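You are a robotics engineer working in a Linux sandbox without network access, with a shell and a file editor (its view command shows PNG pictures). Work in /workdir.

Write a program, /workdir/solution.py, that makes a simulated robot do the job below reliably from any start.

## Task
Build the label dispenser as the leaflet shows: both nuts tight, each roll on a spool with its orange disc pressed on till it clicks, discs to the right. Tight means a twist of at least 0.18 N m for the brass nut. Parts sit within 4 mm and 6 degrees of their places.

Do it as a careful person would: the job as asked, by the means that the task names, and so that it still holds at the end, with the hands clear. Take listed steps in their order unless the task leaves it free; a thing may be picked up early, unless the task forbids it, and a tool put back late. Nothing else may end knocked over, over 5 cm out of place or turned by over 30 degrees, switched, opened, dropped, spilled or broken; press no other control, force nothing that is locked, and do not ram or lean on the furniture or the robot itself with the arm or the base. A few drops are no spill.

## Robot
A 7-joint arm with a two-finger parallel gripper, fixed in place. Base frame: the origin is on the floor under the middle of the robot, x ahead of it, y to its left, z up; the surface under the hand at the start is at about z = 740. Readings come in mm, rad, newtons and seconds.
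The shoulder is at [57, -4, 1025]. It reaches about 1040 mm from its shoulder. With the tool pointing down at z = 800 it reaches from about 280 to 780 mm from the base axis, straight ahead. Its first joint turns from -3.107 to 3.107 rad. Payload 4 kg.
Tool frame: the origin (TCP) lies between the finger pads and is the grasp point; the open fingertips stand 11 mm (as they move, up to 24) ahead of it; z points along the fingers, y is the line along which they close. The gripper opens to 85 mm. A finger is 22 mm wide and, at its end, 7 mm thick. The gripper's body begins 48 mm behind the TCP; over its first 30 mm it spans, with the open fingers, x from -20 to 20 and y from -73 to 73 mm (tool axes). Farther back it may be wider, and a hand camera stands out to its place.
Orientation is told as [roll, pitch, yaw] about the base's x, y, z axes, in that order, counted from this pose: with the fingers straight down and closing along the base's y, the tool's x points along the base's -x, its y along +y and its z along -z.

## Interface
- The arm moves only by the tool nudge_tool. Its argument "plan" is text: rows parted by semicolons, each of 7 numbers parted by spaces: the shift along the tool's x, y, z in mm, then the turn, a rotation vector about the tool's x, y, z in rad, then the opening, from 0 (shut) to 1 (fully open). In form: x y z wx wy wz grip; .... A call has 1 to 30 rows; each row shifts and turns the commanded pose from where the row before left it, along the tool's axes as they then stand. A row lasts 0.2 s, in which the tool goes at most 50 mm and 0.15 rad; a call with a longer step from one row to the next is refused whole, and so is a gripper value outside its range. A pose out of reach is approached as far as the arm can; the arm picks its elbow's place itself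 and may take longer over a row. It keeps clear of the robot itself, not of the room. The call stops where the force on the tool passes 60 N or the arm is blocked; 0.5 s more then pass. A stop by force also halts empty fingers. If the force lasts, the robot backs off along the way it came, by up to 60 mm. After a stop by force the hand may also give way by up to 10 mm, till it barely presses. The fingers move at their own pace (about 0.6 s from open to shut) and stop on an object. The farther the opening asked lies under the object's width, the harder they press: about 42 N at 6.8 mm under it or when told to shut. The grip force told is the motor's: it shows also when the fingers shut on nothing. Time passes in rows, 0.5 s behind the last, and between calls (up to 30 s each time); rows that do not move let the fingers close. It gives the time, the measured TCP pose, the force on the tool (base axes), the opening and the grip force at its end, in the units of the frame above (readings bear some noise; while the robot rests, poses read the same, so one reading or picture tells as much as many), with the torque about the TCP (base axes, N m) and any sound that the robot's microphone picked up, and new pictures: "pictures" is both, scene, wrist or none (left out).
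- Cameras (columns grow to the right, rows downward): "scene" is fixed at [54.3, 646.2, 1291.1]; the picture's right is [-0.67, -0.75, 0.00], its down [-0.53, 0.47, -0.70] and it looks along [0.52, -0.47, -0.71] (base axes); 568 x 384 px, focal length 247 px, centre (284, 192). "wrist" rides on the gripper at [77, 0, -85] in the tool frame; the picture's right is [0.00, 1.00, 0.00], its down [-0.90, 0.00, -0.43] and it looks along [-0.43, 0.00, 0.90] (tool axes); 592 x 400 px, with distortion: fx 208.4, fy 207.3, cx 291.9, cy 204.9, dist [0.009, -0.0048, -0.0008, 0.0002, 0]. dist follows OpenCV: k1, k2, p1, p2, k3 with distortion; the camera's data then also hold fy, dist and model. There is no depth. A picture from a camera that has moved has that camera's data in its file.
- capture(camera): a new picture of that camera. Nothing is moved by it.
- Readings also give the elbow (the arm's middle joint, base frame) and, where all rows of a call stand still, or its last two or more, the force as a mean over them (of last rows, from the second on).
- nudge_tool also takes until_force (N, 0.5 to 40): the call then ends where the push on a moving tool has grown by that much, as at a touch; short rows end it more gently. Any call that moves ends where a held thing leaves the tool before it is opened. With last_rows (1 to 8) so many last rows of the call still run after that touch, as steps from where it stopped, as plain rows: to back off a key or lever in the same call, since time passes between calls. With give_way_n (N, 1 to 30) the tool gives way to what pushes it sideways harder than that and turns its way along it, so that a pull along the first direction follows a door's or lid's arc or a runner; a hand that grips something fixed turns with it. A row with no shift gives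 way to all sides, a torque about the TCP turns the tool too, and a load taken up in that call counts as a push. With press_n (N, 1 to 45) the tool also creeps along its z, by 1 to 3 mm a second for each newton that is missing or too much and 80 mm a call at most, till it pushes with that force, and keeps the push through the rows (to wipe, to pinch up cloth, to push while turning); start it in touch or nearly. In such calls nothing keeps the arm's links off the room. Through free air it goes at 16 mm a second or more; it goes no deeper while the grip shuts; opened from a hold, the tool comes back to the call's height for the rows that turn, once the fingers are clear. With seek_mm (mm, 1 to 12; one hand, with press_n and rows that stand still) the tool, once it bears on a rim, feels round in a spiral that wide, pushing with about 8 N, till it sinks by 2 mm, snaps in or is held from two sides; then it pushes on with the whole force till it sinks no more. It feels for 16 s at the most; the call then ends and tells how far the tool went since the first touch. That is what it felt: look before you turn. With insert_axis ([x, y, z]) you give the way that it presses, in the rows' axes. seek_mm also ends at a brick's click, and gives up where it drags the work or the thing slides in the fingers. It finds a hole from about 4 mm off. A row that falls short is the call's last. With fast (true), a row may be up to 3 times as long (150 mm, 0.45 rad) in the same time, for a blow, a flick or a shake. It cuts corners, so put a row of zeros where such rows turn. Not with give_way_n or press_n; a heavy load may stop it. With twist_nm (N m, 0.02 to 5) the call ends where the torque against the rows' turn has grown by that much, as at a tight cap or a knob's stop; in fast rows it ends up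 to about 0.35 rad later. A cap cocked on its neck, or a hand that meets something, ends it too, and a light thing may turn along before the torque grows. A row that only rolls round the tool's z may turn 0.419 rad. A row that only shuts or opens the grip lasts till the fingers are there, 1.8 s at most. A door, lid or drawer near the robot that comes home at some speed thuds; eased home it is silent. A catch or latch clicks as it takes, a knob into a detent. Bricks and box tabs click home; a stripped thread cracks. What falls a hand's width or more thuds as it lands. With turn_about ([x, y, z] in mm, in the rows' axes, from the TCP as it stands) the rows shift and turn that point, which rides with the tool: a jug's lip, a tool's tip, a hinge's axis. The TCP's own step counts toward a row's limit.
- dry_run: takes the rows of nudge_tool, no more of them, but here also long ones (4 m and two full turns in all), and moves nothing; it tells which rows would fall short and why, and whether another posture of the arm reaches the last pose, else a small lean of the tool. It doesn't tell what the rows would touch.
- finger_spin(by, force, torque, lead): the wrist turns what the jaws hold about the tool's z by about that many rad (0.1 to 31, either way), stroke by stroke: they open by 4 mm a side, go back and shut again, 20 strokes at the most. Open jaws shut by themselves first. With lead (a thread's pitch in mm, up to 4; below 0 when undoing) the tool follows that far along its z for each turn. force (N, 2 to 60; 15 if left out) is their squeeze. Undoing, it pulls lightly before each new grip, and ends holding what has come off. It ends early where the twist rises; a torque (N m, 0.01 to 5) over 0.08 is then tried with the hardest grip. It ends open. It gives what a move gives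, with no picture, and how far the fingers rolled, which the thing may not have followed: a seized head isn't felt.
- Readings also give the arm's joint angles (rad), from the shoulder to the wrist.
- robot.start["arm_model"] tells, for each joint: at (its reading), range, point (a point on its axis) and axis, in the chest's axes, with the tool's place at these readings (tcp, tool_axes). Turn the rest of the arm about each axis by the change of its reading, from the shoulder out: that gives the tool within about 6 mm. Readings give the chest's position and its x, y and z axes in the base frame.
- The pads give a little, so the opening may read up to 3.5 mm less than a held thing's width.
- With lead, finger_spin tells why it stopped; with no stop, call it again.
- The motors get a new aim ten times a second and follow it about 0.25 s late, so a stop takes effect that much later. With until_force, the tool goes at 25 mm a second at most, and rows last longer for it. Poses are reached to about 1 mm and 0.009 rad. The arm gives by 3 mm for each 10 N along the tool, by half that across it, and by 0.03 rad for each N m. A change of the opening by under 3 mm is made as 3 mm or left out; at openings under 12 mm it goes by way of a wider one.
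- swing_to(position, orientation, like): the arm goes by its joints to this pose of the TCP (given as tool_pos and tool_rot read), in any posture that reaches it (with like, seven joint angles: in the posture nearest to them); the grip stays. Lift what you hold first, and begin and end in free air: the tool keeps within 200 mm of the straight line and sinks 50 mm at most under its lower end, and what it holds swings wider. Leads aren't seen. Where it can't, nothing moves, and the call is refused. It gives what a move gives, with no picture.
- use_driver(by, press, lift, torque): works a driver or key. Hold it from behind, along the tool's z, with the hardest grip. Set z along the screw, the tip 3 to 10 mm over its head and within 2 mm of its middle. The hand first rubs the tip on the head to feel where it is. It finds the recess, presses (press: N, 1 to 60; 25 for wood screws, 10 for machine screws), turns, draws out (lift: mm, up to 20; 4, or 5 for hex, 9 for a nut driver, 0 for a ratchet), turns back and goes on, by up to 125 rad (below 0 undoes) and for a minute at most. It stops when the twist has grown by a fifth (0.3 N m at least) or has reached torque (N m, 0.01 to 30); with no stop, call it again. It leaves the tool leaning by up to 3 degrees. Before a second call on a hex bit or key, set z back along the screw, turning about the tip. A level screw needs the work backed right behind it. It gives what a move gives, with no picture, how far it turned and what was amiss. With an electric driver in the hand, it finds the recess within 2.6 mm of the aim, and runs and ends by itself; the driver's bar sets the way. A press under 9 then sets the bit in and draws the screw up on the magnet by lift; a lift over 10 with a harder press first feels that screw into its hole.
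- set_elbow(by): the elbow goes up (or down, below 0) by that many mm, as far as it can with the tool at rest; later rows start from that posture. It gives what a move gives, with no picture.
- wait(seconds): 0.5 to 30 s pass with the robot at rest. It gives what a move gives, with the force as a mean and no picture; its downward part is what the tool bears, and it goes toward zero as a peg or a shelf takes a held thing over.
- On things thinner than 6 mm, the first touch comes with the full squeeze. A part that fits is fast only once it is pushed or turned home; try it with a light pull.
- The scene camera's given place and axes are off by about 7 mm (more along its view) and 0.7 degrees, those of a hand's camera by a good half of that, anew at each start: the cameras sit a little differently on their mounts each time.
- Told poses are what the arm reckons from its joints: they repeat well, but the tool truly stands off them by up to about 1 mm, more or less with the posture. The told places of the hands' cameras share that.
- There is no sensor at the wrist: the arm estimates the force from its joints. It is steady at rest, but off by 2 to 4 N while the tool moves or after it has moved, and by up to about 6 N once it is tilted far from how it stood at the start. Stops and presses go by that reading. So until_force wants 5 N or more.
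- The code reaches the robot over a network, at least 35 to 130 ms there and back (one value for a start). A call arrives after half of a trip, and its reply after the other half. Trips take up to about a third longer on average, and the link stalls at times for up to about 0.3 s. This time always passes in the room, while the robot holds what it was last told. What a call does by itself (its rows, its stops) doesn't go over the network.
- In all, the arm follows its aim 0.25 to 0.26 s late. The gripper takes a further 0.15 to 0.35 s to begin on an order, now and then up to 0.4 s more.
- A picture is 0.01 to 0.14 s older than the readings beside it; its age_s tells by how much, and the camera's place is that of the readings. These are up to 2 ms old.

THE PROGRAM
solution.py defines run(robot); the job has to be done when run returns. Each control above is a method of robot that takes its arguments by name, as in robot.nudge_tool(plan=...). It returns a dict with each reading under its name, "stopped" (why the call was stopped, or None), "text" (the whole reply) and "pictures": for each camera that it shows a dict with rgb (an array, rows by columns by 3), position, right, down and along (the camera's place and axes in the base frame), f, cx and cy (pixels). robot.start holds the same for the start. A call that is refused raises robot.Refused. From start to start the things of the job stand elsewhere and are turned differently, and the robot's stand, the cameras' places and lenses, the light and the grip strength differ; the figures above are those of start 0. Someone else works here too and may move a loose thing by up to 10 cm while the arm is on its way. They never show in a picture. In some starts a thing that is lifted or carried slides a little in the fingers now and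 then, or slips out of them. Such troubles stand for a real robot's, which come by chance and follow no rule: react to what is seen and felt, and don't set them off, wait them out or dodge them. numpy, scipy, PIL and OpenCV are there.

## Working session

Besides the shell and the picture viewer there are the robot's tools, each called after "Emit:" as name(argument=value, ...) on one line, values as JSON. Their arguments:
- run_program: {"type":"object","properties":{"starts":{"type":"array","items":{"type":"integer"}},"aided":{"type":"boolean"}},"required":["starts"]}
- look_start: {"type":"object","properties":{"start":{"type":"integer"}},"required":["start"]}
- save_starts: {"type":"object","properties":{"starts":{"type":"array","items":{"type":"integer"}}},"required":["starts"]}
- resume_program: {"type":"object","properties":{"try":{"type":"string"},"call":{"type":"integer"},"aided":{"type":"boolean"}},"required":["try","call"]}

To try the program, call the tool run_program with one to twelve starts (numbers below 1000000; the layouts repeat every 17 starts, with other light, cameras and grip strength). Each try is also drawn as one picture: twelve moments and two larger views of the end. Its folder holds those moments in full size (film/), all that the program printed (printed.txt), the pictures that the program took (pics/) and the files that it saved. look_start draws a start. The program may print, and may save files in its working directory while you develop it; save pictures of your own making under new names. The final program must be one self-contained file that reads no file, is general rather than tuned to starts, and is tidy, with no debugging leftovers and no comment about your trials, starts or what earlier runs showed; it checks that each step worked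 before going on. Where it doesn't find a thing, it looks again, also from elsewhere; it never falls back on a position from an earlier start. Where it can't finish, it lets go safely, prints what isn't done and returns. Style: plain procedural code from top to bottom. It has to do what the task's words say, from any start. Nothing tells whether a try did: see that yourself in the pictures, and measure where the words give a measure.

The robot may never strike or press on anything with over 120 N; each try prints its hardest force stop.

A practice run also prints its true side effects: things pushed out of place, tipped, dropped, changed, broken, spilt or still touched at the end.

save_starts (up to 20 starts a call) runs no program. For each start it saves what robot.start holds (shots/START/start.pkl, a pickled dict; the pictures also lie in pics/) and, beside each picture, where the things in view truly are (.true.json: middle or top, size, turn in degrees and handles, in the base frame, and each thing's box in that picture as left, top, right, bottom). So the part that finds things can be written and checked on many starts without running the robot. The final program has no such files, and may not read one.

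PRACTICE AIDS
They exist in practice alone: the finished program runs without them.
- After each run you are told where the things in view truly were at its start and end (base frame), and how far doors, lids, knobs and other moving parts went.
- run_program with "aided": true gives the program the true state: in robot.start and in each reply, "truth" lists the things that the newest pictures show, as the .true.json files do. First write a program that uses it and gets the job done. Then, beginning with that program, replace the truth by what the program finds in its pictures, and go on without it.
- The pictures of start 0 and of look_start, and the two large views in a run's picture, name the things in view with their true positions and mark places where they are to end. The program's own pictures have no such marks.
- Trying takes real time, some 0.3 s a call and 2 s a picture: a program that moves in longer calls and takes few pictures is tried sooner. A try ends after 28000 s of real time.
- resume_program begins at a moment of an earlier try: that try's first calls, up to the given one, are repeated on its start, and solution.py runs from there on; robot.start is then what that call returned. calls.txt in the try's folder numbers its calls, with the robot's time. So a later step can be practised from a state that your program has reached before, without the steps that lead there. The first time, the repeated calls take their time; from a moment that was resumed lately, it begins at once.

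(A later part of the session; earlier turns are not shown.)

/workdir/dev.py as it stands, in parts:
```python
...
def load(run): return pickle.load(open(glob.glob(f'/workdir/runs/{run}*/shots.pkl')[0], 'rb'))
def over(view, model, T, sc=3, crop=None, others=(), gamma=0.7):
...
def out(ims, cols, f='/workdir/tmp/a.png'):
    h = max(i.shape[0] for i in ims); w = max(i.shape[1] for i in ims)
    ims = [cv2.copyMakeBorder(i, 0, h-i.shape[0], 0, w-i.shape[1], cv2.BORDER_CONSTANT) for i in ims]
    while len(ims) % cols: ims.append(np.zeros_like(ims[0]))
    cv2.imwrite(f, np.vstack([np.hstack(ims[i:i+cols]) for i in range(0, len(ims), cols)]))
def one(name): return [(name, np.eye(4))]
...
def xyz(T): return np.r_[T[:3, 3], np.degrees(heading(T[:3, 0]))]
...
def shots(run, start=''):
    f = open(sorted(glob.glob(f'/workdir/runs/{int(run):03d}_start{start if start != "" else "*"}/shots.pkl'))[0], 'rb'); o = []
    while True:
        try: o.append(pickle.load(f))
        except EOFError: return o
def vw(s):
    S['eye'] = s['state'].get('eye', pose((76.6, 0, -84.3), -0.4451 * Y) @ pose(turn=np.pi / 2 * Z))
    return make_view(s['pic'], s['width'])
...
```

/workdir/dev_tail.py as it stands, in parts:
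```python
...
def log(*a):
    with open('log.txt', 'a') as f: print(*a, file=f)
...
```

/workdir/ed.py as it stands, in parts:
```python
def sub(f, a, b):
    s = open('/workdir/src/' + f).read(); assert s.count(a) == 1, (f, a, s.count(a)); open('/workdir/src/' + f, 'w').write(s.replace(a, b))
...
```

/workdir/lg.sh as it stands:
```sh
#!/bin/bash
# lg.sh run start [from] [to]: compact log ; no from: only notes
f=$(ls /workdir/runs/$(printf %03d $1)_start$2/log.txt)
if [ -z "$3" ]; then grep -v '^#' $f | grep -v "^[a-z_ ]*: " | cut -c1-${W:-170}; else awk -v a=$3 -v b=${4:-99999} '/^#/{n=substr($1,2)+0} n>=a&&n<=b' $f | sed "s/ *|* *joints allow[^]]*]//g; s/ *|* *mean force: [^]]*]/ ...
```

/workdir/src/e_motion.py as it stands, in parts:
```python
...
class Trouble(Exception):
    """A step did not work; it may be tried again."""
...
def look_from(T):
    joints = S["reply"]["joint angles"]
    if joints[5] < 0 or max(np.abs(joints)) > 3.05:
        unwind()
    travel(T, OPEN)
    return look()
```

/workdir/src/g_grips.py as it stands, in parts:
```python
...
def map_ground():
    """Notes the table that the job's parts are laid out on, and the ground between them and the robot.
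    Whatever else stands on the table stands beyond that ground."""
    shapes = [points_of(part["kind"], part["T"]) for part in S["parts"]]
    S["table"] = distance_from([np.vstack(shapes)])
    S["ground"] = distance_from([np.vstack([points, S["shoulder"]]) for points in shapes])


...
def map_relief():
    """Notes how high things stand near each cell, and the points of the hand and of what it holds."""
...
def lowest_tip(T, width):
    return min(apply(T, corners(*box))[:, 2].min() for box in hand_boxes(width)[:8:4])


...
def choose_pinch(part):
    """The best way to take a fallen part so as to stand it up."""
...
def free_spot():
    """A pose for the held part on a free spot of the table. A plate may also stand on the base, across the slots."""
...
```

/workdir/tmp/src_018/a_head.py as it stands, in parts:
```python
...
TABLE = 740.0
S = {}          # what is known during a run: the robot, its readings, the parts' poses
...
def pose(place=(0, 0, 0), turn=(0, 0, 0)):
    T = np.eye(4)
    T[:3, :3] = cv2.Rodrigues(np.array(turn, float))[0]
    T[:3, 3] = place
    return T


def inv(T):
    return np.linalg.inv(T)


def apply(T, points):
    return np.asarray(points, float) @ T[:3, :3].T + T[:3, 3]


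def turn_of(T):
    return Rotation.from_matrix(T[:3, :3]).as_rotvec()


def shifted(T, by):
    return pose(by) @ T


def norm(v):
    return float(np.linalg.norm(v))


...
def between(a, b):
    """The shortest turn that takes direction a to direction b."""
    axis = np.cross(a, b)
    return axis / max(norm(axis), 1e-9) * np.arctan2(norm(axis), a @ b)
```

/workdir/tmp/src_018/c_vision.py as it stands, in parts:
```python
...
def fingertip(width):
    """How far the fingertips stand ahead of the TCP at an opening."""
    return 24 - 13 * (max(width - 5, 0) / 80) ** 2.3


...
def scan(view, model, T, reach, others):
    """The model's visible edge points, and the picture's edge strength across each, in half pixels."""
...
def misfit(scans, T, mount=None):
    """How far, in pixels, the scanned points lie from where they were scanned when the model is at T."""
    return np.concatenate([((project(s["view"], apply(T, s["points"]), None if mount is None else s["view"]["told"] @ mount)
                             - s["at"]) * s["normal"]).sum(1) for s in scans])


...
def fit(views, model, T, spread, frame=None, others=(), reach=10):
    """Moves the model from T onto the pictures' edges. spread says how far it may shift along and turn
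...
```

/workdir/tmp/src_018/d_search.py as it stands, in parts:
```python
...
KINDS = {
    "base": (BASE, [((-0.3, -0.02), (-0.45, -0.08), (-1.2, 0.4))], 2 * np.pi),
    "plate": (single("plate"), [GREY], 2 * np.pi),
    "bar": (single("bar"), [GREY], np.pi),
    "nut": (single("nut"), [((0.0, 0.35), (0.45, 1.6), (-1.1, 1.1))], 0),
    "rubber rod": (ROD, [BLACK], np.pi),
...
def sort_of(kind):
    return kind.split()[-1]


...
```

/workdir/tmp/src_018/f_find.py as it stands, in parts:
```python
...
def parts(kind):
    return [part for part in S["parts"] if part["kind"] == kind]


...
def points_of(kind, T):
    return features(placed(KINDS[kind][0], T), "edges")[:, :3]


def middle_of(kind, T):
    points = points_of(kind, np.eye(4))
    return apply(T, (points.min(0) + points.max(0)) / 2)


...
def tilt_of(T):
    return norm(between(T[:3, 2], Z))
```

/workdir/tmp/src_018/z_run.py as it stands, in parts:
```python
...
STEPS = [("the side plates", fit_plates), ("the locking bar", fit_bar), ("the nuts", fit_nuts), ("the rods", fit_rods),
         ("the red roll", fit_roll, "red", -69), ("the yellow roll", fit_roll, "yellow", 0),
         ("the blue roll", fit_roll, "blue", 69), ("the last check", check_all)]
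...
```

```bash
cd /workdir && sed -i 's/max(np.abs(joints)) > 3.05/max(np.abs(joints)) > 3.0/' src/e_motion.py && cat > t28.py <<'EOF'
from dev import *
sh = shots(18, 27)
def state(name):
    return [s for s in sh if s['name'].startswith(name)][0]['state']
S.update(state('fit_plates')); S['failed'] = []; map_ground(); B = S['base']['T']
def rest(kind, turn, yaw, uv, lift=0):
    T = pose(turn=yaw*Z) @ pose(turn=turn); xy = apply(B, (*uv, 0))[:2]
    T[:3, 3] = *(np.array(xy) - middle_of(kind, T)[:2]), TABLE + lift - points_of(kind, T)[:, 2].min(); return T
cases = [('fit_nuts', 'nut', 1.571*Y, y, (-230, -40), 0) for y in (0, 0.8, 1.6, 3)] + [('fit_nuts', 'nut', 3.14*Y, 0, (-230, -40), 0), ('fit_nuts', 'nut', 1.571*Y, 1, (-69, 0), 18), ('fit_nuts', 'nut', 3.14*Y, 1, (-69, 0), 18),
  ('fit_roll>load_spool', 'disc', 3.14*Y, 0, (0, -150), 0), ('fit_roll>load_spool', 'disc', 0.86*Y, 0, (0, -150), 0), ('fit_roll>load_spool', 'disc', 0.86*Y, 3, (0, -150), 0), ('fit_roll>load_spool', 'red roll', 1.571*Y, 0, (0, -150), 0), ('fit_roll>load_spool', 'red roll', 1.571*Y, 1.5, (0, -150), 0),
  ('fit_roll>load_spool', 'spool', 1.9*Y, 1.5, (0, -150), 0)]
for stage, kind, turn, yaw, uv, lift in cases:
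    keep = {k: S[k] for k in ('table', 'ground')}; S.update(state(stage)); S.update(keep); S['failed'] = []; S['held'] = None
    part = parts(kind)[0]; old = part['T']; part['T'] = rest(kind, turn, yaw, uv, lift)
    g = choose_pinch(part)
    if g['cost'] == np.inf: print(kind, 'none'); continue
    T = part['T'] @ g['pose']
    print(kind, round(turn[1], 2), yaw, uv, 'cost', round(g['cost'], 1), g['width'], g['opening'], 'tilt', round(np.degrees(np.arcsin(T[2, 0]))), 'bite', round(fingertip(g['width']) - (inv(T) @ np.r_[middle_of(kind, part['T']), 1])[2], 1), end=' ')
    S.update({'held': part, 'tool': T, 'in hand': inv(g['pose']), 'width': g['width']}); map_relief()
    H = free_spot(); E = H @ g['pose']; print('      at', apply(inv(B), H[:3, 3]).round(), 'end tilt', round(np.degrees(np.arcsin(E[2, 0]))), 'finger z', round(lowest_tip(E, g['width']) - TABLE, 1))
    part['T'] = old
EOF
python t28.py
```

```text
nut 1.57 0 (-230, -40) cost 4.8 29.4 43.4 tilt -24 bite 3.1 free spot 4.2 [329.4  649.66 740.78  14.95] tilt 5
      at [-219.  -19.    1.] end tilt 60 finger z -1.3
nut 1.57 0.8 (-230, -40) cost 11.7 29.4 43.4 tilt 5 bite 11.1 free spot 3.9 [326.29 647.86 745.16  30.  ] tilt 35
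      at [-219.  -22.    5.] end tilt 60 finger z -2.1
nut 1.57 1.6 (-230, -40) cost 11.6 29.4 43.4 tilt 5 bite 11.1 free spot 3.9 [326.29 647.86 745.16  30.  ] tilt 35
      at [-219.  -22.    5.] end tilt 60 finger z -2.1
nut 1.57 3 (-230, -40) cost 3.0 29.4 43.4 tilt -25 bite 10.1 free spot 4.1 [329.4  649.65 740.79  30.  ] tilt 5
      at [-219.  -19.    1.] end tilt 60 finger z -4.8
nut 3.14 0 (-230, -40) cost 3.1 29.4 43.4 tilt 5 bite 6.1 free spot 0.7 [290.04 649.99 754.8  165.  ] tilt 0
      at [-244.  -49.   15.] end tilt 5 finger z 0.4
nut 1.57 1 (-69, 0) cost 23.9 14.8 28.8 tilt 5 bite 4.0 free spot 1.6 [ 297.15  628.09  753.65 -105.  ] tilt 90
      at [-222.  -57.   14.] end tilt 0 finger z 9.6
nut 3.14 1 (-69, 0) cost 17.6 29.4 43.4 tilt -5 bite 3.6 free spot 2.0 [269.96 610.01 754.8  -15.  ] tilt 0
      at [-226.  -90.   15.] end tilt -5 finger z 2.8
disc 3.14 0 (0, -150) cost 23.8 57.0 71.0 tilt -35 bite 7.1 free spot 3.3 [294.14 442.84 765.48  46.86] tilt 80
      at [ -81. -177.   25.] end tilt 65 finger z 9.4
disc 0.86 0 (0, -150) cost 2.5 57.0 71.0 tilt -5 bite 6.1 free spot 3.6 [290.16 469.4  740.89 105.  ] tilt 4
      at [-104. -163.    1.] end tilt 40 finger z 0.6
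disc 0.86 3 (0, -150) cost 2.5 57.0 71.0 tilt 5 bite 6.1 free spot 3.3 [ 250.16  430.6   740.89 -105.  ] tilt 4
      at [-100. -219.    1.] end tilt -40 finger z 0.6
red roll 1.57 0 (0, -150) cost 3.1 51.6 65.6 tilt -25 bite 11.0 free spot 4.3 [251.24 428.76 742.27 135.  ] tilt 5
      at [ -98. -219.    2.] end tilt 60 finger z 7.2
red roll 1.57 1.5 (0, -150) cost 3.0 51.6 65.6 tilt -25 bite 11.0 free spot 4.2 [251.24 428.76 742.27 135.  ] tilt 5
      at [ -98. -219.    2.] end tilt 60 finger z 7.2
spool 1.9 1.5 (0, -150) cost 11.3 24.4 38.4 tilt -35 bite 5.0 free spot 4.5 [291.55 468.45 740.27 135.  ] tilt 4
      at [-103. -163.    0.] end tilt 70 finger z 17.5
```

```bash
cd /workdir && python - <<'EOF'
from ed import *
sub('f_find.py', '    return norm(between(T[:3, 2], Z))', '    return float(np.arccos(np.clip(T[2, 2], -1, 1)))')
EOF
cat > drop_tail.py <<'EOF'
# ---------------------------------------------------------------- development only: forced drops
import os as _os, sys as _sys
_start = int(_os.getcwd().split('start')[-1]); _dice = np.random.default_rng(_start)
_mode = 'AB'[(_start // 17) % 2]
_plan = {'A': dict(plate=2, bar=1, nut=2, rod=2), 'B': dict(spool=1, roll=3, disc=3, unit=3)}[_mode]
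_nudge = nudge
def nudge(poses, opening=None, **options):
    part = S['held']
    if part and _sys._getframe(1).f_code.co_name == 'travel' and _sys._getframe(2).f_code.co_name == 'bring' and not part.get('dropped') and _plan.get(sort_of(part['kind']), 0) > 0:
        _plan[sort_of(part['kind'])] -= 1; part['dropped'] = True
        k = int(_dice.integers(2, len(poses) + 1)); S['held'] = None
        _nudge(poses[:k + 1], [0] * (len(poses[:k + 1]) - 2) + [min(S['width'] + 14, 85)] * 2)
        part['T'] = S['tool'] @ S['in hand']
        log('FORCED DROP', part['kind'], k, 'of', len(poses), 'base frame', apply(inv(S['base']['T']), middle_of(part['kind'], part['T'])).round(), 'low', round(points_of(part['kind'], part['T'])[:, 2].min() - TABLE))
        raise Trouble(f"the {part['kind']} slipped out of the fingers")
    return _nudge(poses, opening, **options)
MISHAPS = 22
if _mode == 'A': STEPS[4:] = []
else:
    def _skip():
        for nut in parts('nut'): nut['fixed'] = True
        parts('bar')[0]['fixed'] = True
    STEPS[2] = ('no nuts', _skip)
EOF
cat src/z_run.py drop_tail.py > tmp/drop_main.py && ./mk.sh tmp/drop_main.py; python -c "
for s in (36,44,56,64): print(s, s%17, 'AB'[(s//17)%2])"
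```

```text
1830 solution.py
36 2 A
44 10 A
56 5 B
64 13 B
```

Emit:
run_program(starts=[36,44,56,64], aided=true)

```text
start 36: the program ran to its end; ended at 2694 s after 1250 calls; force stops 1, the hardest at 62 N; side effects: none; picture: runs/020_start36/film.png
truly, at the start (base frame, mm): dispenser base middle [570.0, 412.0, 763.0], turned -45.0 degrees; side plate middle [328.0, 686.0, 769.0], turned -35.0 degrees; side plate middle [349.0, 628.0, 769.0], turned -40.0 degrees; side plate middle [406.0, 601.0, 769.0], turned -42.0 degrees; side plate middle [442.0, 586.0, 769.0], turned -45.0 degrees; locking bar middle [473.0, 309.0, 746.0], turned -39.0 degrees; steel rod middle [395.0, 281.0, 757.0], turned 47.0 degrees; rubber rod middle [365.0, 248.0, 757.0], turned 47.0 degrees; spool middle [608.0, 160.0, 780.0], turned -45.0 degrees; red label roll middle [811.0, 95.0, 760.0], turned -53.0 degrees; spool middle [672.0, 223.0, 780.0], turned -45.0 degrees; yellow label roll middle [869.0, 269.0, 760.0], turned -58.0 degrees; spool middle [735.0, 287.0, 780.0], turned -45.0 degrees; blue label roll middle [685.0, -13.0, 760.0], turned -104.0 degrees; brass nut middle [198.0, 489.0, 747.0], turned -18.0 degrees; brass nut middle [204.0, 391.0, 747.0], turned 147.0 degrees
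truly, at the end (base frame, mm): dispenser base middle [446.0, 534.0, 763.0], turned -42.0 degrees; side plate middle [370.0, 604.0, 777.0], turned -42.0 degrees; side plate middle [421.0, 557.0, 777.0], turned -43.0 degrees; side plate middle [473.0, 511.0, 777.0], turned -42.0 degrees; side plate middle [523.0, 465.0, 777.0], turned -42.0 degrees; locking bar middle [489.0, 581.0, 768.0], turned -42.0 degrees; steel rod middle [404.0, 490.0, 775.0], turned 48.0 degrees; rubber rod middle [423.0, 508.0, 775.0], turned 48.0 degrees; spool middle [608.0, 160.0, 780.0], turned -45.0 degrees; red label roll middle [811.0, 95.0, 760.0], turned -53.0 degrees; spool middle [672.0, 223.0, 780.0], turned -45.0 degrees; yellow label roll middle [869.0, 269.0, 760.0], turned -58.0 degrees; spool middle [735.0, 287.0, 780.0], turned -45.0 degrees; blue label roll middle [685.0, -13.0, 760.0], turned -104.0 degrees; brass nut middle [591.0, 489.0, 781.0], turned 149.0 degrees; brass nut middle [389.0, 674.0, 781.0], turned 27.0 degrees
Trying again: the plate slipped out of the fingers.
Trying again: the arm does not reach its aim.
While putting a part back, the plate slipped out of the fingers.
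Trying again: the plate slipped out of the fingers.
Trying again: the arm does not reach its aim.
While putting a part back, the arm was stopped on its way.
Trying again: the bar slipped out of the fingers.
Trying again: the bar is not where it was.
Trying again: the nut slipped out of the fingers.
Trying again: the nut slipped out of the fingers.
Trying again: the nut slipped out of the fingers.
Trying again: the rubber rod slipped out of the fingers.
Trying again: the steel rod slipped out of the fingers.
Trying again: the steel rod is not where it was.
The dispenser is built.

start 44: the program ran to its end; ended at 1928 s after 903 calls; force stops 0; side effects: none; picture: runs/020_start44/film.png
truly, at the start (base frame, mm): dispenser base middle [483.0, 493.0, 763.0], turned -51.0 degrees; side plate middle [307.0, 780.0, 769.0], turned -39.0 degrees; side plate middle [288.0, 704.0, 769.0], turned -46.0 degrees; side plate middle [297.0, 639.0, 769.0], turned -48.0 degrees; side plate middle [353.0, 639.0, 769.0], turned -47.0 degrees; locking bar middle [366.0, 378.0, 746.0], turned -43.0 degrees; steel rod middle [361.0, 314.0, 757.0], turned 42.0 degrees; rubber rod middle [329.0, 285.0, 757.0], turned 42.0 degrees; spool middle [537.0, 231.0, 780.0], turned -45.0 degrees; red label roll middle [711.0, 146.0, 760.0], turned -173.0 degrees; spool middle [724.0, 267.0, 773.0], turned -13.0 degrees; yellow label roll middle [805.0, 365.0, 760.0], turned -30.0 degrees; spool middle [700.0, 399.0, 774.0], turned -93.0 degrees; blue label roll middle [622.0, 85.0, 760.0], turned -93.0 degrees; brass nut middle [102.0, 591.0, 747.0], turned 159.0 degrees; brass nut middle [122.0, 508.0, 747.0], turned 146.0 degrees
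truly, at the end (base frame, mm): dispenser base middle [483.0, 492.0, 763.0], turned -51.0 degrees; side plate middle [416.0, 572.0, 777.0], turned -51.0 degrees; side plate middle [460.0, 519.0, 777.0], turned -51.0 degrees; side plate middle [504.0, 466.0, 777.0], turned -51.0 degrees; side plate middle [548.0, 412.0, 777.0], turned -51.0 degrees; locking bar middle [531.0, 533.0, 768.0], turned -51.0 degrees; steel rod middle [434.0, 454.0, 775.0], turned 39.0 degrees; rubber rod middle [455.0, 470.0, 775.0], turned 39.0 degrees; red label roll middle [711.0, 146.0, 760.0], turned -173.0 degrees; spool middle [724.0, 267.0, 773.0], turned -13.0 degrees; yellow label roll middle [805.0, 365.0, 760.0], turned -30.0 degrees; spool middle [700.0, 399.0, 774.0], turned -93.0 degrees; brass nut middle [619.0, 427.0, 781.0], turned 131.0 degrees; brass nut middle [445.0, 639.0, 781.0], turned 90.0 degrees; clip disc middle [164.0, 647.0, 748.0], turned 140.0 degrees; clip disc middle [202.0, 529.0, 748.0], turned 23.0 degrees
Trying again: the plate slipped out of the fingers.
Trying again: the plate slipped out of the fingers.
Trying again: the bar slipped out of the fingers.
Trying again: the fingers met something at the bar.
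Trying again: the fingers met something at the bar.
Trying again: the nut slipped out of the fingers.
Trying again: the nut slipped out of the fingers.
Trying again: the rubber rod slipped out of the fingers.
Trying again: the steel rod slipped out of the fingers.
The dispenser is built.

start 56: the program ran to its end; ended at 2261 s after 1130 calls; force stops 0; side effects: none; picture: runs/020_start56/film.png
truly, at the start (base frame, mm): dispenser base middle [522.0, 472.0, 763.0], turned -39.0 degrees; side plate middle [299.0, 698.0, 769.0], turned -48.0 degrees; side plate middle [343.0, 678.0, 769.0], turned -43.0 degrees; side plate middle [361.0, 633.0, 769.0], turned -47.0 degrees; side plate middle [388.0, 603.0, 769.0], turned -47.0 degrees; locking bar middle [403.0, 373.0, 746.0], turned -41.0 degrees; steel rod middle [361.0, 337.0, 757.0], turned 49.0 degrees; rubber rod middle [332.0, 304.0, 757.0], turned 49.0 degrees; spool middle [602.0, 218.0, 780.0], turned -41.0 degrees; red label roll middle [762.0, 188.0, 760.0], turned -57.0 degrees; spool middle [660.0, 286.0, 780.0], turned -41.0 degrees; yellow label roll middle [856.0, 358.0, 760.0], turned -43.0 degrees; spool middle [719.0, 354.0, 780.0], turned -41.0 degrees; blue label roll middle [725.0, 112.0, 760.0], turned 35.0 degrees; brass nut middle [158.0, 539.0, 747.0], turned 132.0 degrees; brass nut middle [187.0, 435.0, 747.0], turned -46.0 degrees
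truly, at the end (base frame, mm): dispenser base middle [522.0, 472.0, 763.0], turned -39.0 degrees; side plate middle [442.0, 538.0, 777.0], turned -39.0 degrees; side plate middle [496.0, 494.0, 777.0], turned -40.0 degrees; side plate middle [550.0, 450.0, 777.0], turned -39.0 degrees; side plate middle [603.0, 406.0, 777.0], turned -39.0 degrees; locking bar middle [563.0, 522.0, 768.0], turned -39.0 degrees; steel rod middle [484.0, 424.0, 775.0], turned 51.0 degrees; rubber rod middle [501.0, 445.0, 775.0], turned 51.0 degrees; spool middle [472.0, 521.0, 794.0], turned 51.0 degrees; red label roll middle [472.0, 521.0, 793.0], turned -129.0 degrees; spool middle [526.0, 477.0, 794.0], turned -129.0 degrees; yellow label roll middle [526.0, 477.0, 793.0], turned -129.0 degrees; spool middle [579.0, 433.0, 794.0], turned -129.0 degrees; blue label roll middle [579.0, 433.0, 793.0], turned 51.0 degrees; brass nut middle [158.0, 539.0, 747.0], turned 132.0 degrees; brass nut middle [187.0, 435.0, 747.0], turned -46.0 degrees
Trying again: the red roll slipped out of the fingers.
Trying again: the disc slipped out of the fingers.
Trying again: the red unit slipped out of the fingers.
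Trying again: the fingers met something at the red unit.
Trying again: the fingers met something at the red unit.
Trying again: the fingers met something at the red unit.
Trying again: the fingers met something at the red unit.
Trying again: the fingers met something at the red unit.
Trying again: the fingers met something at the red unit.
Trying again: the fingers met something at the red unit.
Trying again: the fingers met something at the red unit.
Trying again: the fingers met something at the red unit.
Trying again: the fingers met something at the red unit.
Trying again: the fingers met something at the red unit.
Trying again: the fingers met something at the red unit.
Trying again: the yellow roll slipped out of the fingers.
Trying again: the disc slipped out of the fingers.
Trying again: the yellow unit slipped out of the fingers.
Trying again: the blue roll slipped out of the fingers.
Trying again: the disc slipped out of the fingers.
Trying again: the blue unit slipped out of the fingers.
The dispenser is built.

start 64: the program ran to its end; ended at 2012 s after 953 calls; force stops 0; side effects: none; picture: runs/020_start64/film.png
truly, at the start (base frame, mm): dispenser base middle [536.0, 460.0, 763.0], turned -44.0 degrees; side plate middle [275.0, 690.0, 769.0], turned -43.0 degrees; side plate middle [319.0, 672.0, 769.0], turned -35.0 degrees; side plate middle [361.0, 626.0, 769.0], turned -42.0 degrees; side plate middle [408.0, 605.0, 769.0], turned -53.0 degrees; locking bar middle [404.0, 422.0, 746.0], turned -45.0 degrees; steel rod middle [370.0, 331.0, 757.0], turned 51.0 degrees; rubber rod middle [342.0, 297.0, 757.0], turned 51.0 degrees; spool middle [570.0, 169.0, 780.0], turned -40.0 degrees; red label roll middle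 [729.0, 212.0, 760.0], turned 46.0 degrees; spool middle [628.0, 238.0, 780.0], turned -40.0 degrees; yellow label roll middle [819.0, 249.0, 760.0], turned -164.0 degrees; spool middle [808.0, 400.0, 773.0], turned 100.0 degrees; blue label roll middle [682.0, 121.0, 760.0], turned 28.0 degrees; brass nut middle [102.0, 517.0, 747.0], turned 135.0 degrees; brass nut middle [171.0, 437.0, 747.0], turned -3.0 degrees
truly, at the end (base frame, mm): dispenser base middle [536.0, 460.0, 763.0], turned -44.0 degrees; side plate middle [460.0, 531.0, 777.0], turned -44.0 degrees; side plate middle [511.0, 484.0, 777.0], turned -44.0 degrees; side plate middle [561.0, 436.0, 777.0], turned -44.0 degrees; side plate middle [611.0, 389.0, 777.0], turned -44.0 degrees; locking bar middle [580.0, 506.0, 768.0], turned -43.0 degrees; steel rod middle [495.0, 415.0, 775.0], turned 46.0 degrees; rubber rod middle [512.0, 434.0, 775.0], turned 47.0 degrees; spool middle [489.0, 512.0, 794.0], turned -134.0 degrees; red label roll middle [489.0, 512.0, 793.0], turned 46.0 degrees; spool middle [538.0, 464.0, 794.0], turned -134.0 degrees; yellow label roll middle [538.0, 463.0, 793.0], turned -134.0 degrees; spool middle [589.0, 416.0, 794.0], turned 47.0 degrees; blue label roll middle [589.0, 415.0, 793.0], turned 44.0 degrees; brass nut middle [102.0, 517.0, 747.0], turned 135.0 degrees; brass nut middle [171.0, 437.0, 747.0], turned -3.0 degrees
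Trying again: the spool slipped out of the fingers.
Trying again: the red roll slipped out of the fingers.
Trying again: the disc slipped out of the fingers.
Trying again: the disc slipped out of the fingers.
Trying again: the disc is not between the fingers.
Trying again: the red unit slipped out of the fingers.
Trying again: the yellow roll slipped out of the fingers.
Trying again: the disc slipped out of the fingers.
Trying again: the yellow unit slipped out of the fingers.
Trying again: the blue roll slipped out of the fingers.
Trying again: the disc slipped out of the fingers.
Trying again: the blue unit slipped out of the fingers.
Trying again: the fingers met something at the blue unit.
Trying again: the blue unit is not where it was.
The dispenser is built.
```

```bash
cd /workdir; W=150 ./lg.sh 20 36 | grep -v "^again\|^found\|^   hint\|^close\|^  check\|^   in hand" | sed -n 1,62p; grep -n "TROUBLE\|FORCED\|^DROP" runs/020_start36/log.txt | head -8
```

```text
mount [ 2.74 -7.46  1.45] [ 0.01 -0.29 -0.58] base [569.74 411.58 740.   -45.44]
take plate [442.45 584.99 740.   -45.08] cost 3.4 w 14.0 tilt 0
left -0.2 off 0.4
width 14.0
FORCED DROP plate 7 of 15 base frame [-84.  19.  90.] low 61
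TROUBLE the plate slipped out of the fingers
locate plate 0.0 [-8.59  2.14  3.34] 5
located plate 0.81 [529.94 477.5  763.99] 116 91 loose
TRUTH [(328, 686, 769, -35, 0), (349, 628, 769, -40, 0), (406, 601, 769, -42, 0), (530, 478, 765, 143, 90)]
take plate [511.27 499.68 764.43 115.93] cost 6.2 w 64.5 tilt 5
left -0.4 off 0.2
width 64.4
free spot 7.9 [567.26 405.25 759.32  60.  ] tilt 11
locate plate 0.74 [ 1.83 -0.55 -7.83] 10
located plate 0.74 [569.14 405.86 786.48] 61 1 loose
TRUTH [(328, 686, 769, -35, 0), (349, 628, 769, -40, 0), (406, 601, 769, -42, 0), (570, 406, 787, 61, 0)]
take plate [568.93 405.48 757.48  61.11] cost 0.7 w 14.0 tilt 1
left -0.2 off 0.2
width 14.0
SLID
follow base [-0.05  0.04  0.   -0.09] 0.78
TROUBLE the arm does not reach its aim
DROP plate [547.78 414.39 761.4   64.44]
better 0.64 [516.33 452.31 740.   -37.99]
locate disc 0.8 [-5.88 -0.15 -0.33] 4
located disc 0.8 [314.73 473.13 748.05] 0 4 loose
TRUTH []
locate plate 0.06 [-7.96  3.02  6.73] 13
located plate 0.74 [567.02 405.83 764.34] -58 90 loose
TRUTH [(328, 686, 769, -35, 0), (349, 628, 769, -40, 0), (406, 601, 769, -42, 0), (567, 406, 765, 108, 90)]
take plate [592.8  392.55 764.14 -58.47] cost 6.7 w 64.5 tilt 15
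left -0.2 off 0.2
width 64.8
free spot 6.1 [ 549.37  427.63  758.59 -105.  ] tilt 5
locate plate 0.79 [ 0.64 -1.66 -0.65] 4
located plate 0.79 [548.88 427.98 785.92] -105 0 loose
TRUTH [(328, 686, 769, -35, 0), (349, 628, 769, -40, 0), (406, 601, 769, -42, 0), (549, 429, 787, -105, 0)]
take plate [ 548.68  427.98  756.92 -104.97] cost 0.4 w 14.0 tilt 0
left 0.3 off 1.2
width 14.0
follow base [0.19 0.06 0.   0.01] 0.8
seated 6.42
pushed -1.28
follow base [ 0.02  0.11  0.   -0.03] 0.71
confirm plate [-0.68  0.74 -0.78] 0.68 | [-0.48  0.79 -0.39] [ 0.76 -0.29  0.11] 0.71
take plate [406.23 600.61 740.   -41.74] cost 0.7 w 14.0 tilt 0
left -0.0 off 0.3
width 14.0
FORCED DROP plate 3 of 12 base frame [-164.   47.   92.] low 63
TROUBLE the plate slipped out of the fingers
locate plate 0.0 [ 0.84 -4.34 -8.88] 2
located plate 0.68 [403.4  607.58 768.62] -42 1 loose
TRUTH [(328, 686, 769, -35, 0), (349, 628, 769, -40, 0), (403, 608, 769, -42, 0), (598, 390, 777, -38, 0)]
take plate [403.4  607.58 740.   -41.92] cost 1.0 w 14.0 tilt 0
left 0.4 off 0.2
width 14.0
follow base [ 0.18  0.47  0.   -0.  ] 0.72
seated -0.1
follow base [-0.65  0.03  0.    0.08] 0.53
confirm plate [ 0.11  0.27 -1.33] 0.68 | [ 0.34 -0.01 -1.85] [-0.62 -0.32  0.09] 0.71
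take plate [349.4  627.42 740.   -40.4 ] cost 0.7 w 14.0 tilt 10
left 0.2 off 0.1
50:FORCED DROP plate 7 of 15 base frame [-84.  19.  90.] low 61
51:TROUBLE the plate slipped out of the fingers
142:TROUBLE the arm does not reach its aim
145:DROP plate [547.78 414.39 761.4   64.44]
267:FORCED DROP plate 3 of 12 base frame [-164.   47.   92.] low 63
268:TROUBLE the plate slipped out of the fingers
353:TROUBLE the arm does not reach its aim
463:FORCED DROP bar 13 of 28 base frame [ 92. -62. 125.] low 73
```

```bash
cd /workdir && sed -n '128,150p;335,362p' runs/020_start36/log.txt | sed "s/ *|* *joints allow[^]]*]//g; s/ M \[[^]]*\]//; s/fit_plates>fit_part>//" | cut -c1-260
```

```text
close [ 0.61 -0.37  0.    0.11] 0.65
#82 take>lower 9 {'until_force': 6} t217 [569.9, 405.8, 810.2] F [0.1, 1.4, 0.3] w 23.2 0.0 q [ 0.5  1.1 -0.4  0.9  0.4  1.2  1.8]  
left -0.2 off 0.2
#83 take>set_fingers 1  t218 [570.3, 405.8, 810.7] F [0.9, 1.2, -0.9] w 14.0 31.0 q [ 0.5  1.1 -0.4  0.9  0.4  1.2  1.8]  
width 14.0
#84 insert>bring>travel 18  t222 [642.3, 337.8, 829.8] F [-1.0, 1.2, 2.1] w 14.0 30.9 q [ 0.5  1.1 -0.1  0.8  0.1  1.3  0.2]  
#85 insert>bring>look PIC 31
   in hand plate [ 2.02 -0.27] 0.28 | [ 3.2  -0.22 -0.72] 2.8 0.46 px 3.8
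SLID
follow base [-0.05  0.04  0.   -0.09] 0.78
#86 insert>bring>move 2  t223 [642.3, 337.6, 826.2] F [-1.2, 0.0, 11.9] w 14.0 30.4 q [ 0.5  1.1 -0.1  0.7  0.1  1.4  0.2]  
#87 insert>bring>move 1  t224 [642.6, 337.5, 826.0] F [-2.6, 0.4, 25.1] w 14.0 30.7 q [ 0.5  1.1 -0.1  0.7  0.1  1.4  0.2]  
#88 insert>bring>move 1  t225 [641.8, 337.5, 821.4] F [-1.4, 0.9, 31.9] w 14.0 30.2 q [ 0.5  1.1 -0.1  0.7  0.1  1.4  0.2]  
#89 insert>bring>move 1  t226 [641.6, 336.5, 818.7] F [-0.4, 3.5, 34.5] w 14.0 30.7 q [ 0.5  1.1 -0.1  0.7  0.1  1.4  0.2]  
TROUBLE the arm does not reach its aim
#90 free_hand>put_down>travel 18  t230 [586.6, 387.0, 823.1] F [19.2, -11.4, 21.5] w 19.6 31.0 q [ 0.5  1.1 -0.4  0.9  0.4  1.3  1.7]  
#91 free_hand>put_down>travel>move 2  t231 [552.5, 414.0, 813.9] F [-0.8, -1.4, 0.6] w 0.0 23.3 q [ 0.5  1.1 -0.4  0.9  0.4  1.2  1.8]  stopped in row 2: the held thing left the tool; the commanded pose is now the measured one
DROP plate [547.78 414.39 761.4   64.44]
#92 free_hand>set_fingers 1  t232 [552.3, 414.1, 814.0] F [-0.2, -1.4, 0.7] w 8.0 0.1 q [ 0.5  1.1 -0.4  0.9  0.4  1.2  1.8]  
#93 free_hand 3  t233 [552.5, 414.3, 860.3] F [-1.1, 0.3, -1.7] w 8.0 0.2 q [ 0.5  1.  -0.5  0.9  0.4  1.3  1.8]  
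#94 inspect>look_over>look_from>travel 17  t238 [554.8, 397.8, 959.3] F [0.0, 0.1, -0.7] w 85.2 0.1 q [ 0.6  0.9 -0.1  0.8  0.1  1.5  0.1]  
#95 inspect>look_over>look_from>look PIC 32
#96 inspect>look_over>look_from>travel 9  t241 [389.1, 608.4, 939.7] F [-0.3, -0.3, -0.7] w 85.2 0.0 q [ 1.1  1.  -0.1  0.5  0.1  1.5 -0.3]  
#220 take>approach>look_from>look PIC 78
again plate [0.5  0.48 0.   0.06] 0.72
#221 take>approach>travel 4  t529 [348.6, 627.4, 847.9] F [-0.7, -0.3, 0.8] w 22.8 0.1 q [ 1.1  1.  -0.1  1.   0.2  1.  -0.4]  
#222 take>approach>move 2  t530 [348.8, 627.1, 829.6] F [0.2, 1.3, 1.8] w 22.8 0.0 q [ 1.1  1.  -0.1  1.   0.2  1.  -0.4]  
#223 take>approach>look PIC 79
close [-0.23  0.03  0.   -0.04] 0.71
#224 take>lower 9 {'until_force': 6} t533 [348.3, 626.9, 794.7] F [0.8, 0.5, 0.5] w 22.8 0.1 q [ 1.1  1.  -0.1  1.   0.2  0.9 -0.4]  
left 0.2 off 0.1
#225 take>set_fingers 1  t534 [348.4, 627.1, 795.2] F [0.9, 0.5, 0.9] w 14.0 30.7 q [ 1.1  1.  -0.1  1.   0.2  0.9 -0.4]  
width 14.0
#226 insert>bring>travel 11  t537 [487.8, 474.0, 833.3] F [-1.9, 0.4, 0.5] w 14.8 31.0 q [ 0.7  0.9 -0.2  1.3  0.2  0.9 -0.1]  
#227 insert>bring>look PIC 80
   in hand plate [-2.42 -0.3 ] 0.19 | [ 2.96 -1.44  2.48] 2.9 0.29 px 11.9
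follow base [ 0.08 -0.05  0.   -0.01] 0.54
#228 insert>bring>move 2  t538 [490.0, 475.1, 833.1] F [-7.0, -5.0, 20.6] w 15.2 30.1 q [ 0.7  0.9 -0.2  1.3  0.2  0.8 -0. ]  
#229 insert>bring>move 2  t539 [497.9, 469.8, 828.2] F [-1.7, -11.2, 33.9] w 17.2 30.6 q [ 0.7  0.9 -0.2  1.3  0.2  0.9 -0. ]  
#230 insert>bring>move 1  t540 [496.5, 477.3, 825.6] F [8.0, -9.7, 38.5] w 18.4 30.4 q [ 0.7  0.9 -0.2  1.3  0.2  0.8 -0. ]  
#231 insert>bring>move 1  t540 [490.7, 477.8, 821.0] F [9.4, -4.7, 39.8] w 20.4 31.0 q [ 0.7  0.9 -0.2  1.3  0.2  0.8 -0.1]  
TROUBLE the arm does not reach its aim
#232 free_hand>put_down>travel 10  t543 [367.2, 608.9, 817.4] F [-0.3, -2.8, 2.4] w 14.4 30.7 q [ 1.1  1.  -0.1  1.   0.2  1.  -0.4]  stops so far: 1, the hardest at 62 N | stopped in row 10: the force on the tool passed its limit at 62 N (the readings are fro
#233 free_hand>set_fingers 1  t545 [367.2, 608.6, 817.2] F [-0.6, 0.1, 0.9] w 22.4 0.1 q [ 1.1  1.  -0.1  1.   0.2  1.  -0.4]  stops so far: 1, the hardest at 62 N
#234 free_hand 3  t547 [365.5, 610.8, 859.8] F [0.8, -1.2, -1.3] w 22.4 0.0 q [ 1.1  1.  -0.1  1.   0.2  1.1 -0.4]  stops so far: 1, the hardest at 62 N
#235 inspect>look_over>look_from>travel 9  t550 [503.7, 437.8, 960.6] F [-0.4, 1.7, 0.0] w 85.2 0.0 q [ 0.7  0.8 -0.2  0.8  0.1  1.5  0.1]  stops so far: 1, the hardest at 62 N
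#236 inspect>look_over>look_from>look PIC 81
#237 inspect>look_over>look_from>travel 9  t552 [312.7, 629.5, 939.3] F [-0.9, 0.8, -0.1] w 85.2 0.0 q [ 1.1  1.  -0.2  0.6  0.1  1.5 -0.3]  stops so far: 1, the hardest at 62 N
#238 inspect>look_over>look_from>look PIC 82
#239 inspect>look_over>look_from>travel 8  t554 [204.0, 442.5, 910.8] F [0.5, -1.0, -0.5] w 85.2 0.0 q [ 1.1  0.5 -0.2  1.6  0.1  1.  -0.4]  stops so far: 1, the hardest at 62 N
#240 inspect>look_over>look_from>look PIC 83
```

```bash
cd /workdir && cat > t29.py <<'EOF'
from dev import *
sh = shots(20, 36); ims = []
for i in (31, 80):
    s = sh[i]; S.update(s['state']); v = vw(s)
    T = v['tool'] @ S['in hand']
    ims.append(over(v, one('plate'), T, 1.5))
    print([(t['name'], t['centre'], t['yaw'], t['tilt']) for t in s['truth'] if 'plate' in t['name'] or 'base' in t['name']], middle_of('plate', T), xyz(T))
out(ims, 2)
EOF
python t29.py
```

```text
[('dispenser base', [570.0, 412.0, 763.0], -45.0, 0), ('side plate', [328.0, 686.0, 769.0], -35.0, 0), ('side plate', [349.0, 628.0, 769.0], -40.0, 0), ('side plate', [406.0, 601.0, 769.0], -42.0, 0), ('side plate', [647.0, 342.0, 785.0], -45.0, 1)] [642.66 339.   805.82] [642.68 339.15 776.82 -45.47]
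[('dispenser base', [517.0, 453.0, 763.0], -38.0, 0), ('side plate', [328.0, 686.0, 769.0], -35.0, 0), ('side plate', [483.0, 480.0, 788.0], -36.0, 16), ('side plate', [544.0, 432.0, 777.0], -38.0, 0), ('side plate', [598.0, 390.0, 777.0], -38.0, 0)] [488.52 476.08 807.17] [488.55 476.15 778.17 -38.1 ]
```

View /workdir/tmp/a.png

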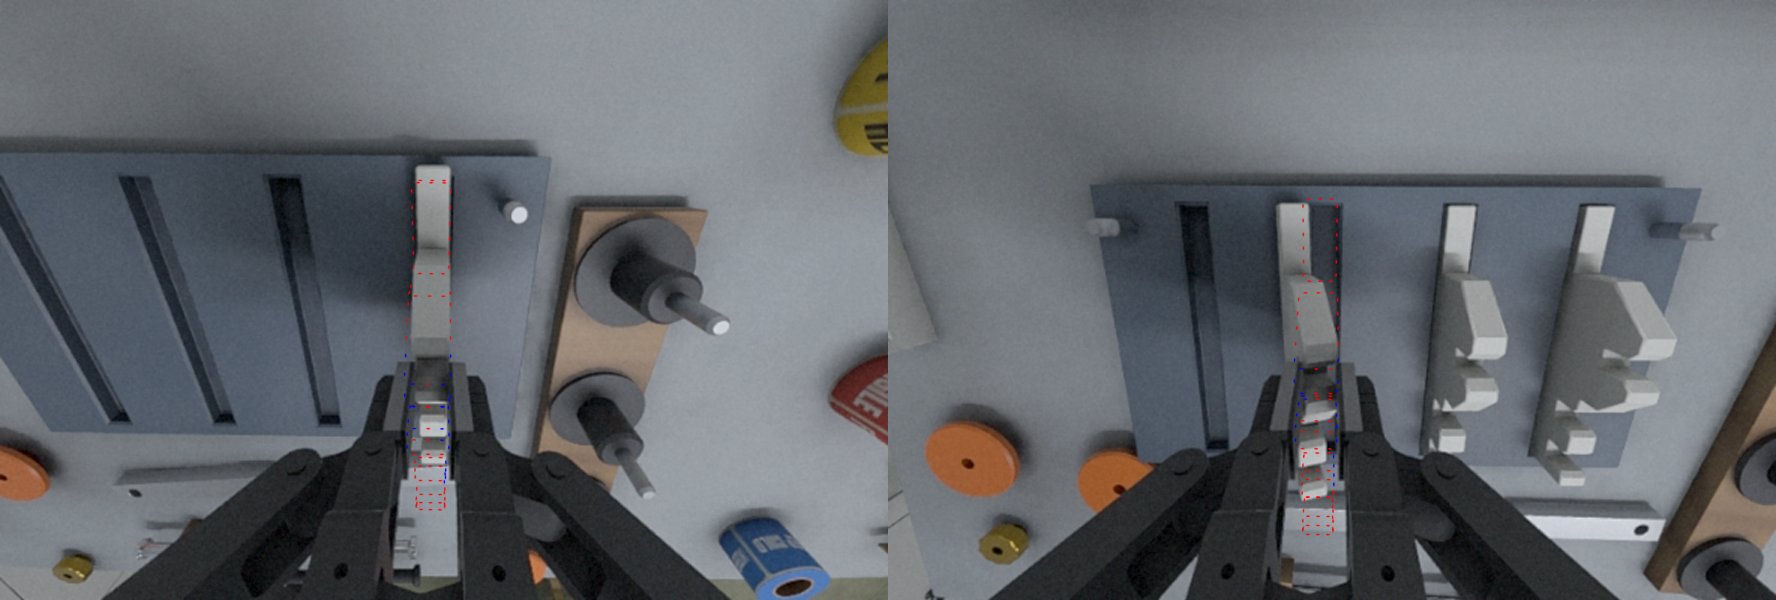

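```bash
cd /workdir && cat > t30.py <<'EOF'
from dev import *
cases = []
for d in sorted(glob.glob('runs/01[5-9]_start*') + glob.glob('runs/020_start*')):
    r, st = d[5:].split('_start')
    try: sh = shots(r, st)
    except Exception as e: continue
    n = 0
    for i, s in enumerate(sh):
        if not s['name'].endswith('bring>look') or not s['truth']: continue
        S.update(s['state']); part = S['held']
        if 'in hand' not in S or not part: continue
        v = vw(s); T = v['tool'] @ S['in hand']; kind = part['kind']
        if kind not in KINDS: continue
        name = {'unit': 'spool'}.get(sort_of(kind), sort_of(kind)); m = middle_of(kind, T)
        c = [t for t in s['truth'] if name in t['name']]
        if not c: continue
        t = min(c, key=lambda t: norm(t['centre'] - m)); dlt = np.array(t['centre']) - m; n += 1
        cases.append((r, st, i, kind, dlt))
        if norm(dlt) > 3.2: print(r, st, i, kind, dlt, 'tool', v['tool'][:3, :3].T @ dlt, t['tilt'], round(np.degrees(tilt_of(T))))
print(len(cases)); pickle.dump(cases, open('tmp/hold_cases.pkl', 'wb'))
EOF
python t30.py; grep -B1 "^DROP" runs/01[5-9]_start*/log.txt runs/020_start*/log.txt | grep "#" | sed 's/runs.//; s/.log.txt//' | awk '{print $1,$2,$3}' | sed 's/fit_[a-z]*>//g'
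```

```text
015 53 30 steel rod [-2.89  2.52 -0.29] tool [-3.76  0.35 -0.72] 90 14
016 17 58 steel rod [-2.7   2.2   0.18] tool [-3.29  0.31 -1.11] 90 14
016 20 49 steel rod [ 0.99  0.17 -3.83] tool [-1.53 -0.14  3.65] 90 14
017 22 59 plate [ 6.01  7.6  26.31] tool [ 14.66  -0.25 -23.9 ] 1 1
018 19 39 plate [ 0.82  0.83 -7.95] tool [-0.2   0.04  8.03] 1 0
018 19 132 yellow unit [-0.85  2.42 -2.02] tool [-1.   -1.26  2.84] 90 90
018 27 290 rubber rod [-1.51  3.12 -4.47] tool [-4.36  0.28  3.58] 92 28
020 36 31 plate [  4.34   3.   -20.82] tool [ 5.    0.97 20.86] 1 0
020 36 80 plate [ -5.52   3.92 -19.17] tool [-3.72 -6.75 18.81] 16 0
187
017_start18-#158 attempt>insert>bring>travel 21
017_start22-#58 attempt>insert>bring>travel 14
017_start26-#42 attempt>insert>bring>travel 12
018_start19-#26 insert>bring>travel 19
018_start22-#26 insert>bring>travel 15
018_start22-#285 insert>bring>travel>move 2
018_start27-#45 insert>bring>travel 15
018_start27-#966 insert>lower 11
020_start36-#91 free_hand>put_down>travel>move 2
020_start36-#645 insert>bring>travel 16
020_start64-#301 load_spool>set_right>put_down>travel 26
```

```bash
cd /workdir && cat > t31.py <<'EOF'
from dev import *
cases = pickle.load(open('tmp/hold_cases.pkl', 'rb')); last = None; rows = []
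for r, st, i, kind, dlt in cases:
    if int(r) < 16: continue
    if last != (r, st): sh = shots(r, st); last = (r, st)
    s = sh[i]; S.update(s['state']); view = vw(s); part = S['held']; tool = view['tool']
    if 'home' not in part: continue
    model, spot = KINDS[kind][0], tool @ pose((fingertip(S["width"]) - 10) * Z)
    held = tool @ S['in hand']
    T, q0 = fit([view], model, held, (2, 0.4, 0, 0, 0, 0.003), spot, reach=6)
    downs = [-Z, held[:3, :3] @ -part['home'][2, :3]]
    res = []
    for by in [0*Z] + [k * d for d in downs[:1 + (downs[1] @ downs[0] < 0.9)] for k in (9, 18)]:
        A, q = fit([view], model, shifted(held, by), (6, 0.6, 6, 0, 0.12, 0.005), spot, reach=14)
        res.append((q, A))
    q, A = max(res, key=lambda e: e[0])
    seen = scan(view, model, T, 2, ()); px = np.percentile(abs(misfit([seen], A)), 80) if seen else 0
    e0, e1 = (middle_of(kind, B) - middle_of(kind, held) - dlt for B in (T, A))
    rows.append((kind, q0, q, px, norm(e0), norm(e1)))
    if q > q0 + 0.13 and px > 1.5 or norm(dlt) > 4.5 or max(q, q0) < 0.45: print(r, st, i, kind, 'true', dlt, 'q0 %.2f q %.2f px %.1f' % (q0, q, px), 'err0', e0, 'err', e1, round(np.degrees(norm(turn_of(inv(held) @ A)))))
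print(len(rows))
EOF
python t31.py
```

```text
016 20 49 steel rod true [ 0.99  0.17 -3.83] q0 0.33 q 0.64 px 3.7 err0 [-0.18 -0.92  3.55] err [ -1.92   5.19 -11.36] 1
016 21 77 nut true [-1.48 -0.39  0.5 ] q0 0.33 q 0.40 px 7.6 err0 [ 0.51  0.72 -0.7 ] err [ -0.79  -0.69 -15.15] 11
017 18 52 nut true [ 0.03 -1.06  0.02] q0 0.43 q 0.42 px 0.7 err0 [1.96 1.41 0.72] err [1.54 1.8  0.05] 1
017 22 59 plate true [ 6.01  7.6  26.31] q0 0.31 q 0.42 px 4.3 err0 [ -4.43  -6.84 -25.99] err [ -0.54  -0.47 -14.72] 6
017 24 88 spool true [-0.25 -0.57 -1.39] q0 0.52 q 0.68 px 2.0 err0 [0.1  0.88 1.39] err [0.36 0.82 0.07] 3
018 19 39 plate true [ 0.82  0.83 -7.95] q0 0.40 q 0.79 px 12.8 err0 [-1.85 -2.22  7.65] err [-0.35 -0.29 -0.35] 1
018 19 132 yellow unit true [-0.85  2.42 -2.02] q0 0.26 q 0.65 px 2.6 err0 [ 2.36 -3.15  0.95] err [ 0.14 -0.51  0.15] 1
018 19 147 blue unit true [-1.12  2.11 -1.71] q0 0.32 q 0.68 px 2.2 err0 [ 1.94 -2.23  1.31] err [ 0.45 -0.18  0.69] 1
018 19 230 yellow unit true [-0.34  2.06 -0.37] q0 0.41 q 0.58 px 1.8 err0 [ 0.34 -1.01  0.69] err [ 0.71 -1.09  0.25] 1
018 26 64 red unit true [ 0.25  1.86 -2.04] q0 0.35 q 0.65 px 3.0 err0 [ 0.18 -2.93  1.43] err [0.36 0.02 0.83] 1
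018 26 76 yellow unit true [ 0.69  1.67 -2.17] q0 0.41 q 0.68 px 3.9 err0 [-0.65 -4.27  0.51] err [-0.09  0.31 -0.02] 0
018 26 88 blue unit true [ 0.15  1.08 -1.45] q0 0.30 q 0.59 px 5.8 err0 [ 0.4  -2.23  0.66] err [ 0.36  3.08 -2.63] 2
018 27 88 red unit true [-0.07 -0.12 -1.92] q0 0.42 q 0.56 px 1.9 err0 [ 1.39 -0.89  0.84] err [-0.38  0.33  0.21] 1
018 27 100 yellow unit true [-1.5   1.   -1.37] q0 0.30 q 0.67 px 5.6 err0 [ 2.01 -1.75  0.8 ] err [-0.98  0.54 -1.28] 4
018 27 112 blue unit true [-0.87  0.01 -1.41] q0 0.35 q 0.59 px 5.8 err0 [ 2.08 -0.9   0.44] err [-1.91  2.88 -2.78] 2
018 27 290 rubber rod true [-1.51  3.12 -4.47] q0 0.41 q 0.64 px 9.8 err0 [ 1.02 -3.32  4.3 ] err [  1.48   1.68 -11.33] 8
020 36 31 plate true [  4.34   3.   -20.82] q0 0.28 q 0.76 px 28.6 err0 [-3.09 -1.39 20.84] err [-0.84 -0.29 -0.54] 1
020 36 80 plate true [ -5.52   3.92 -19.17] q0 0.19 q 0.30 px 11.8 err0 [ 3.82 -5.61 18.74] err [ 6.86  0.08 17.24] 3
020 64 231 yellow unit true [-0.8   1.19 -0.44] q0 0.46 q 0.62 px 2.0 err0 [ 0.56 -1.05  0.6 ] err [ 0.24 -0.72 -0.18] 1
171
```

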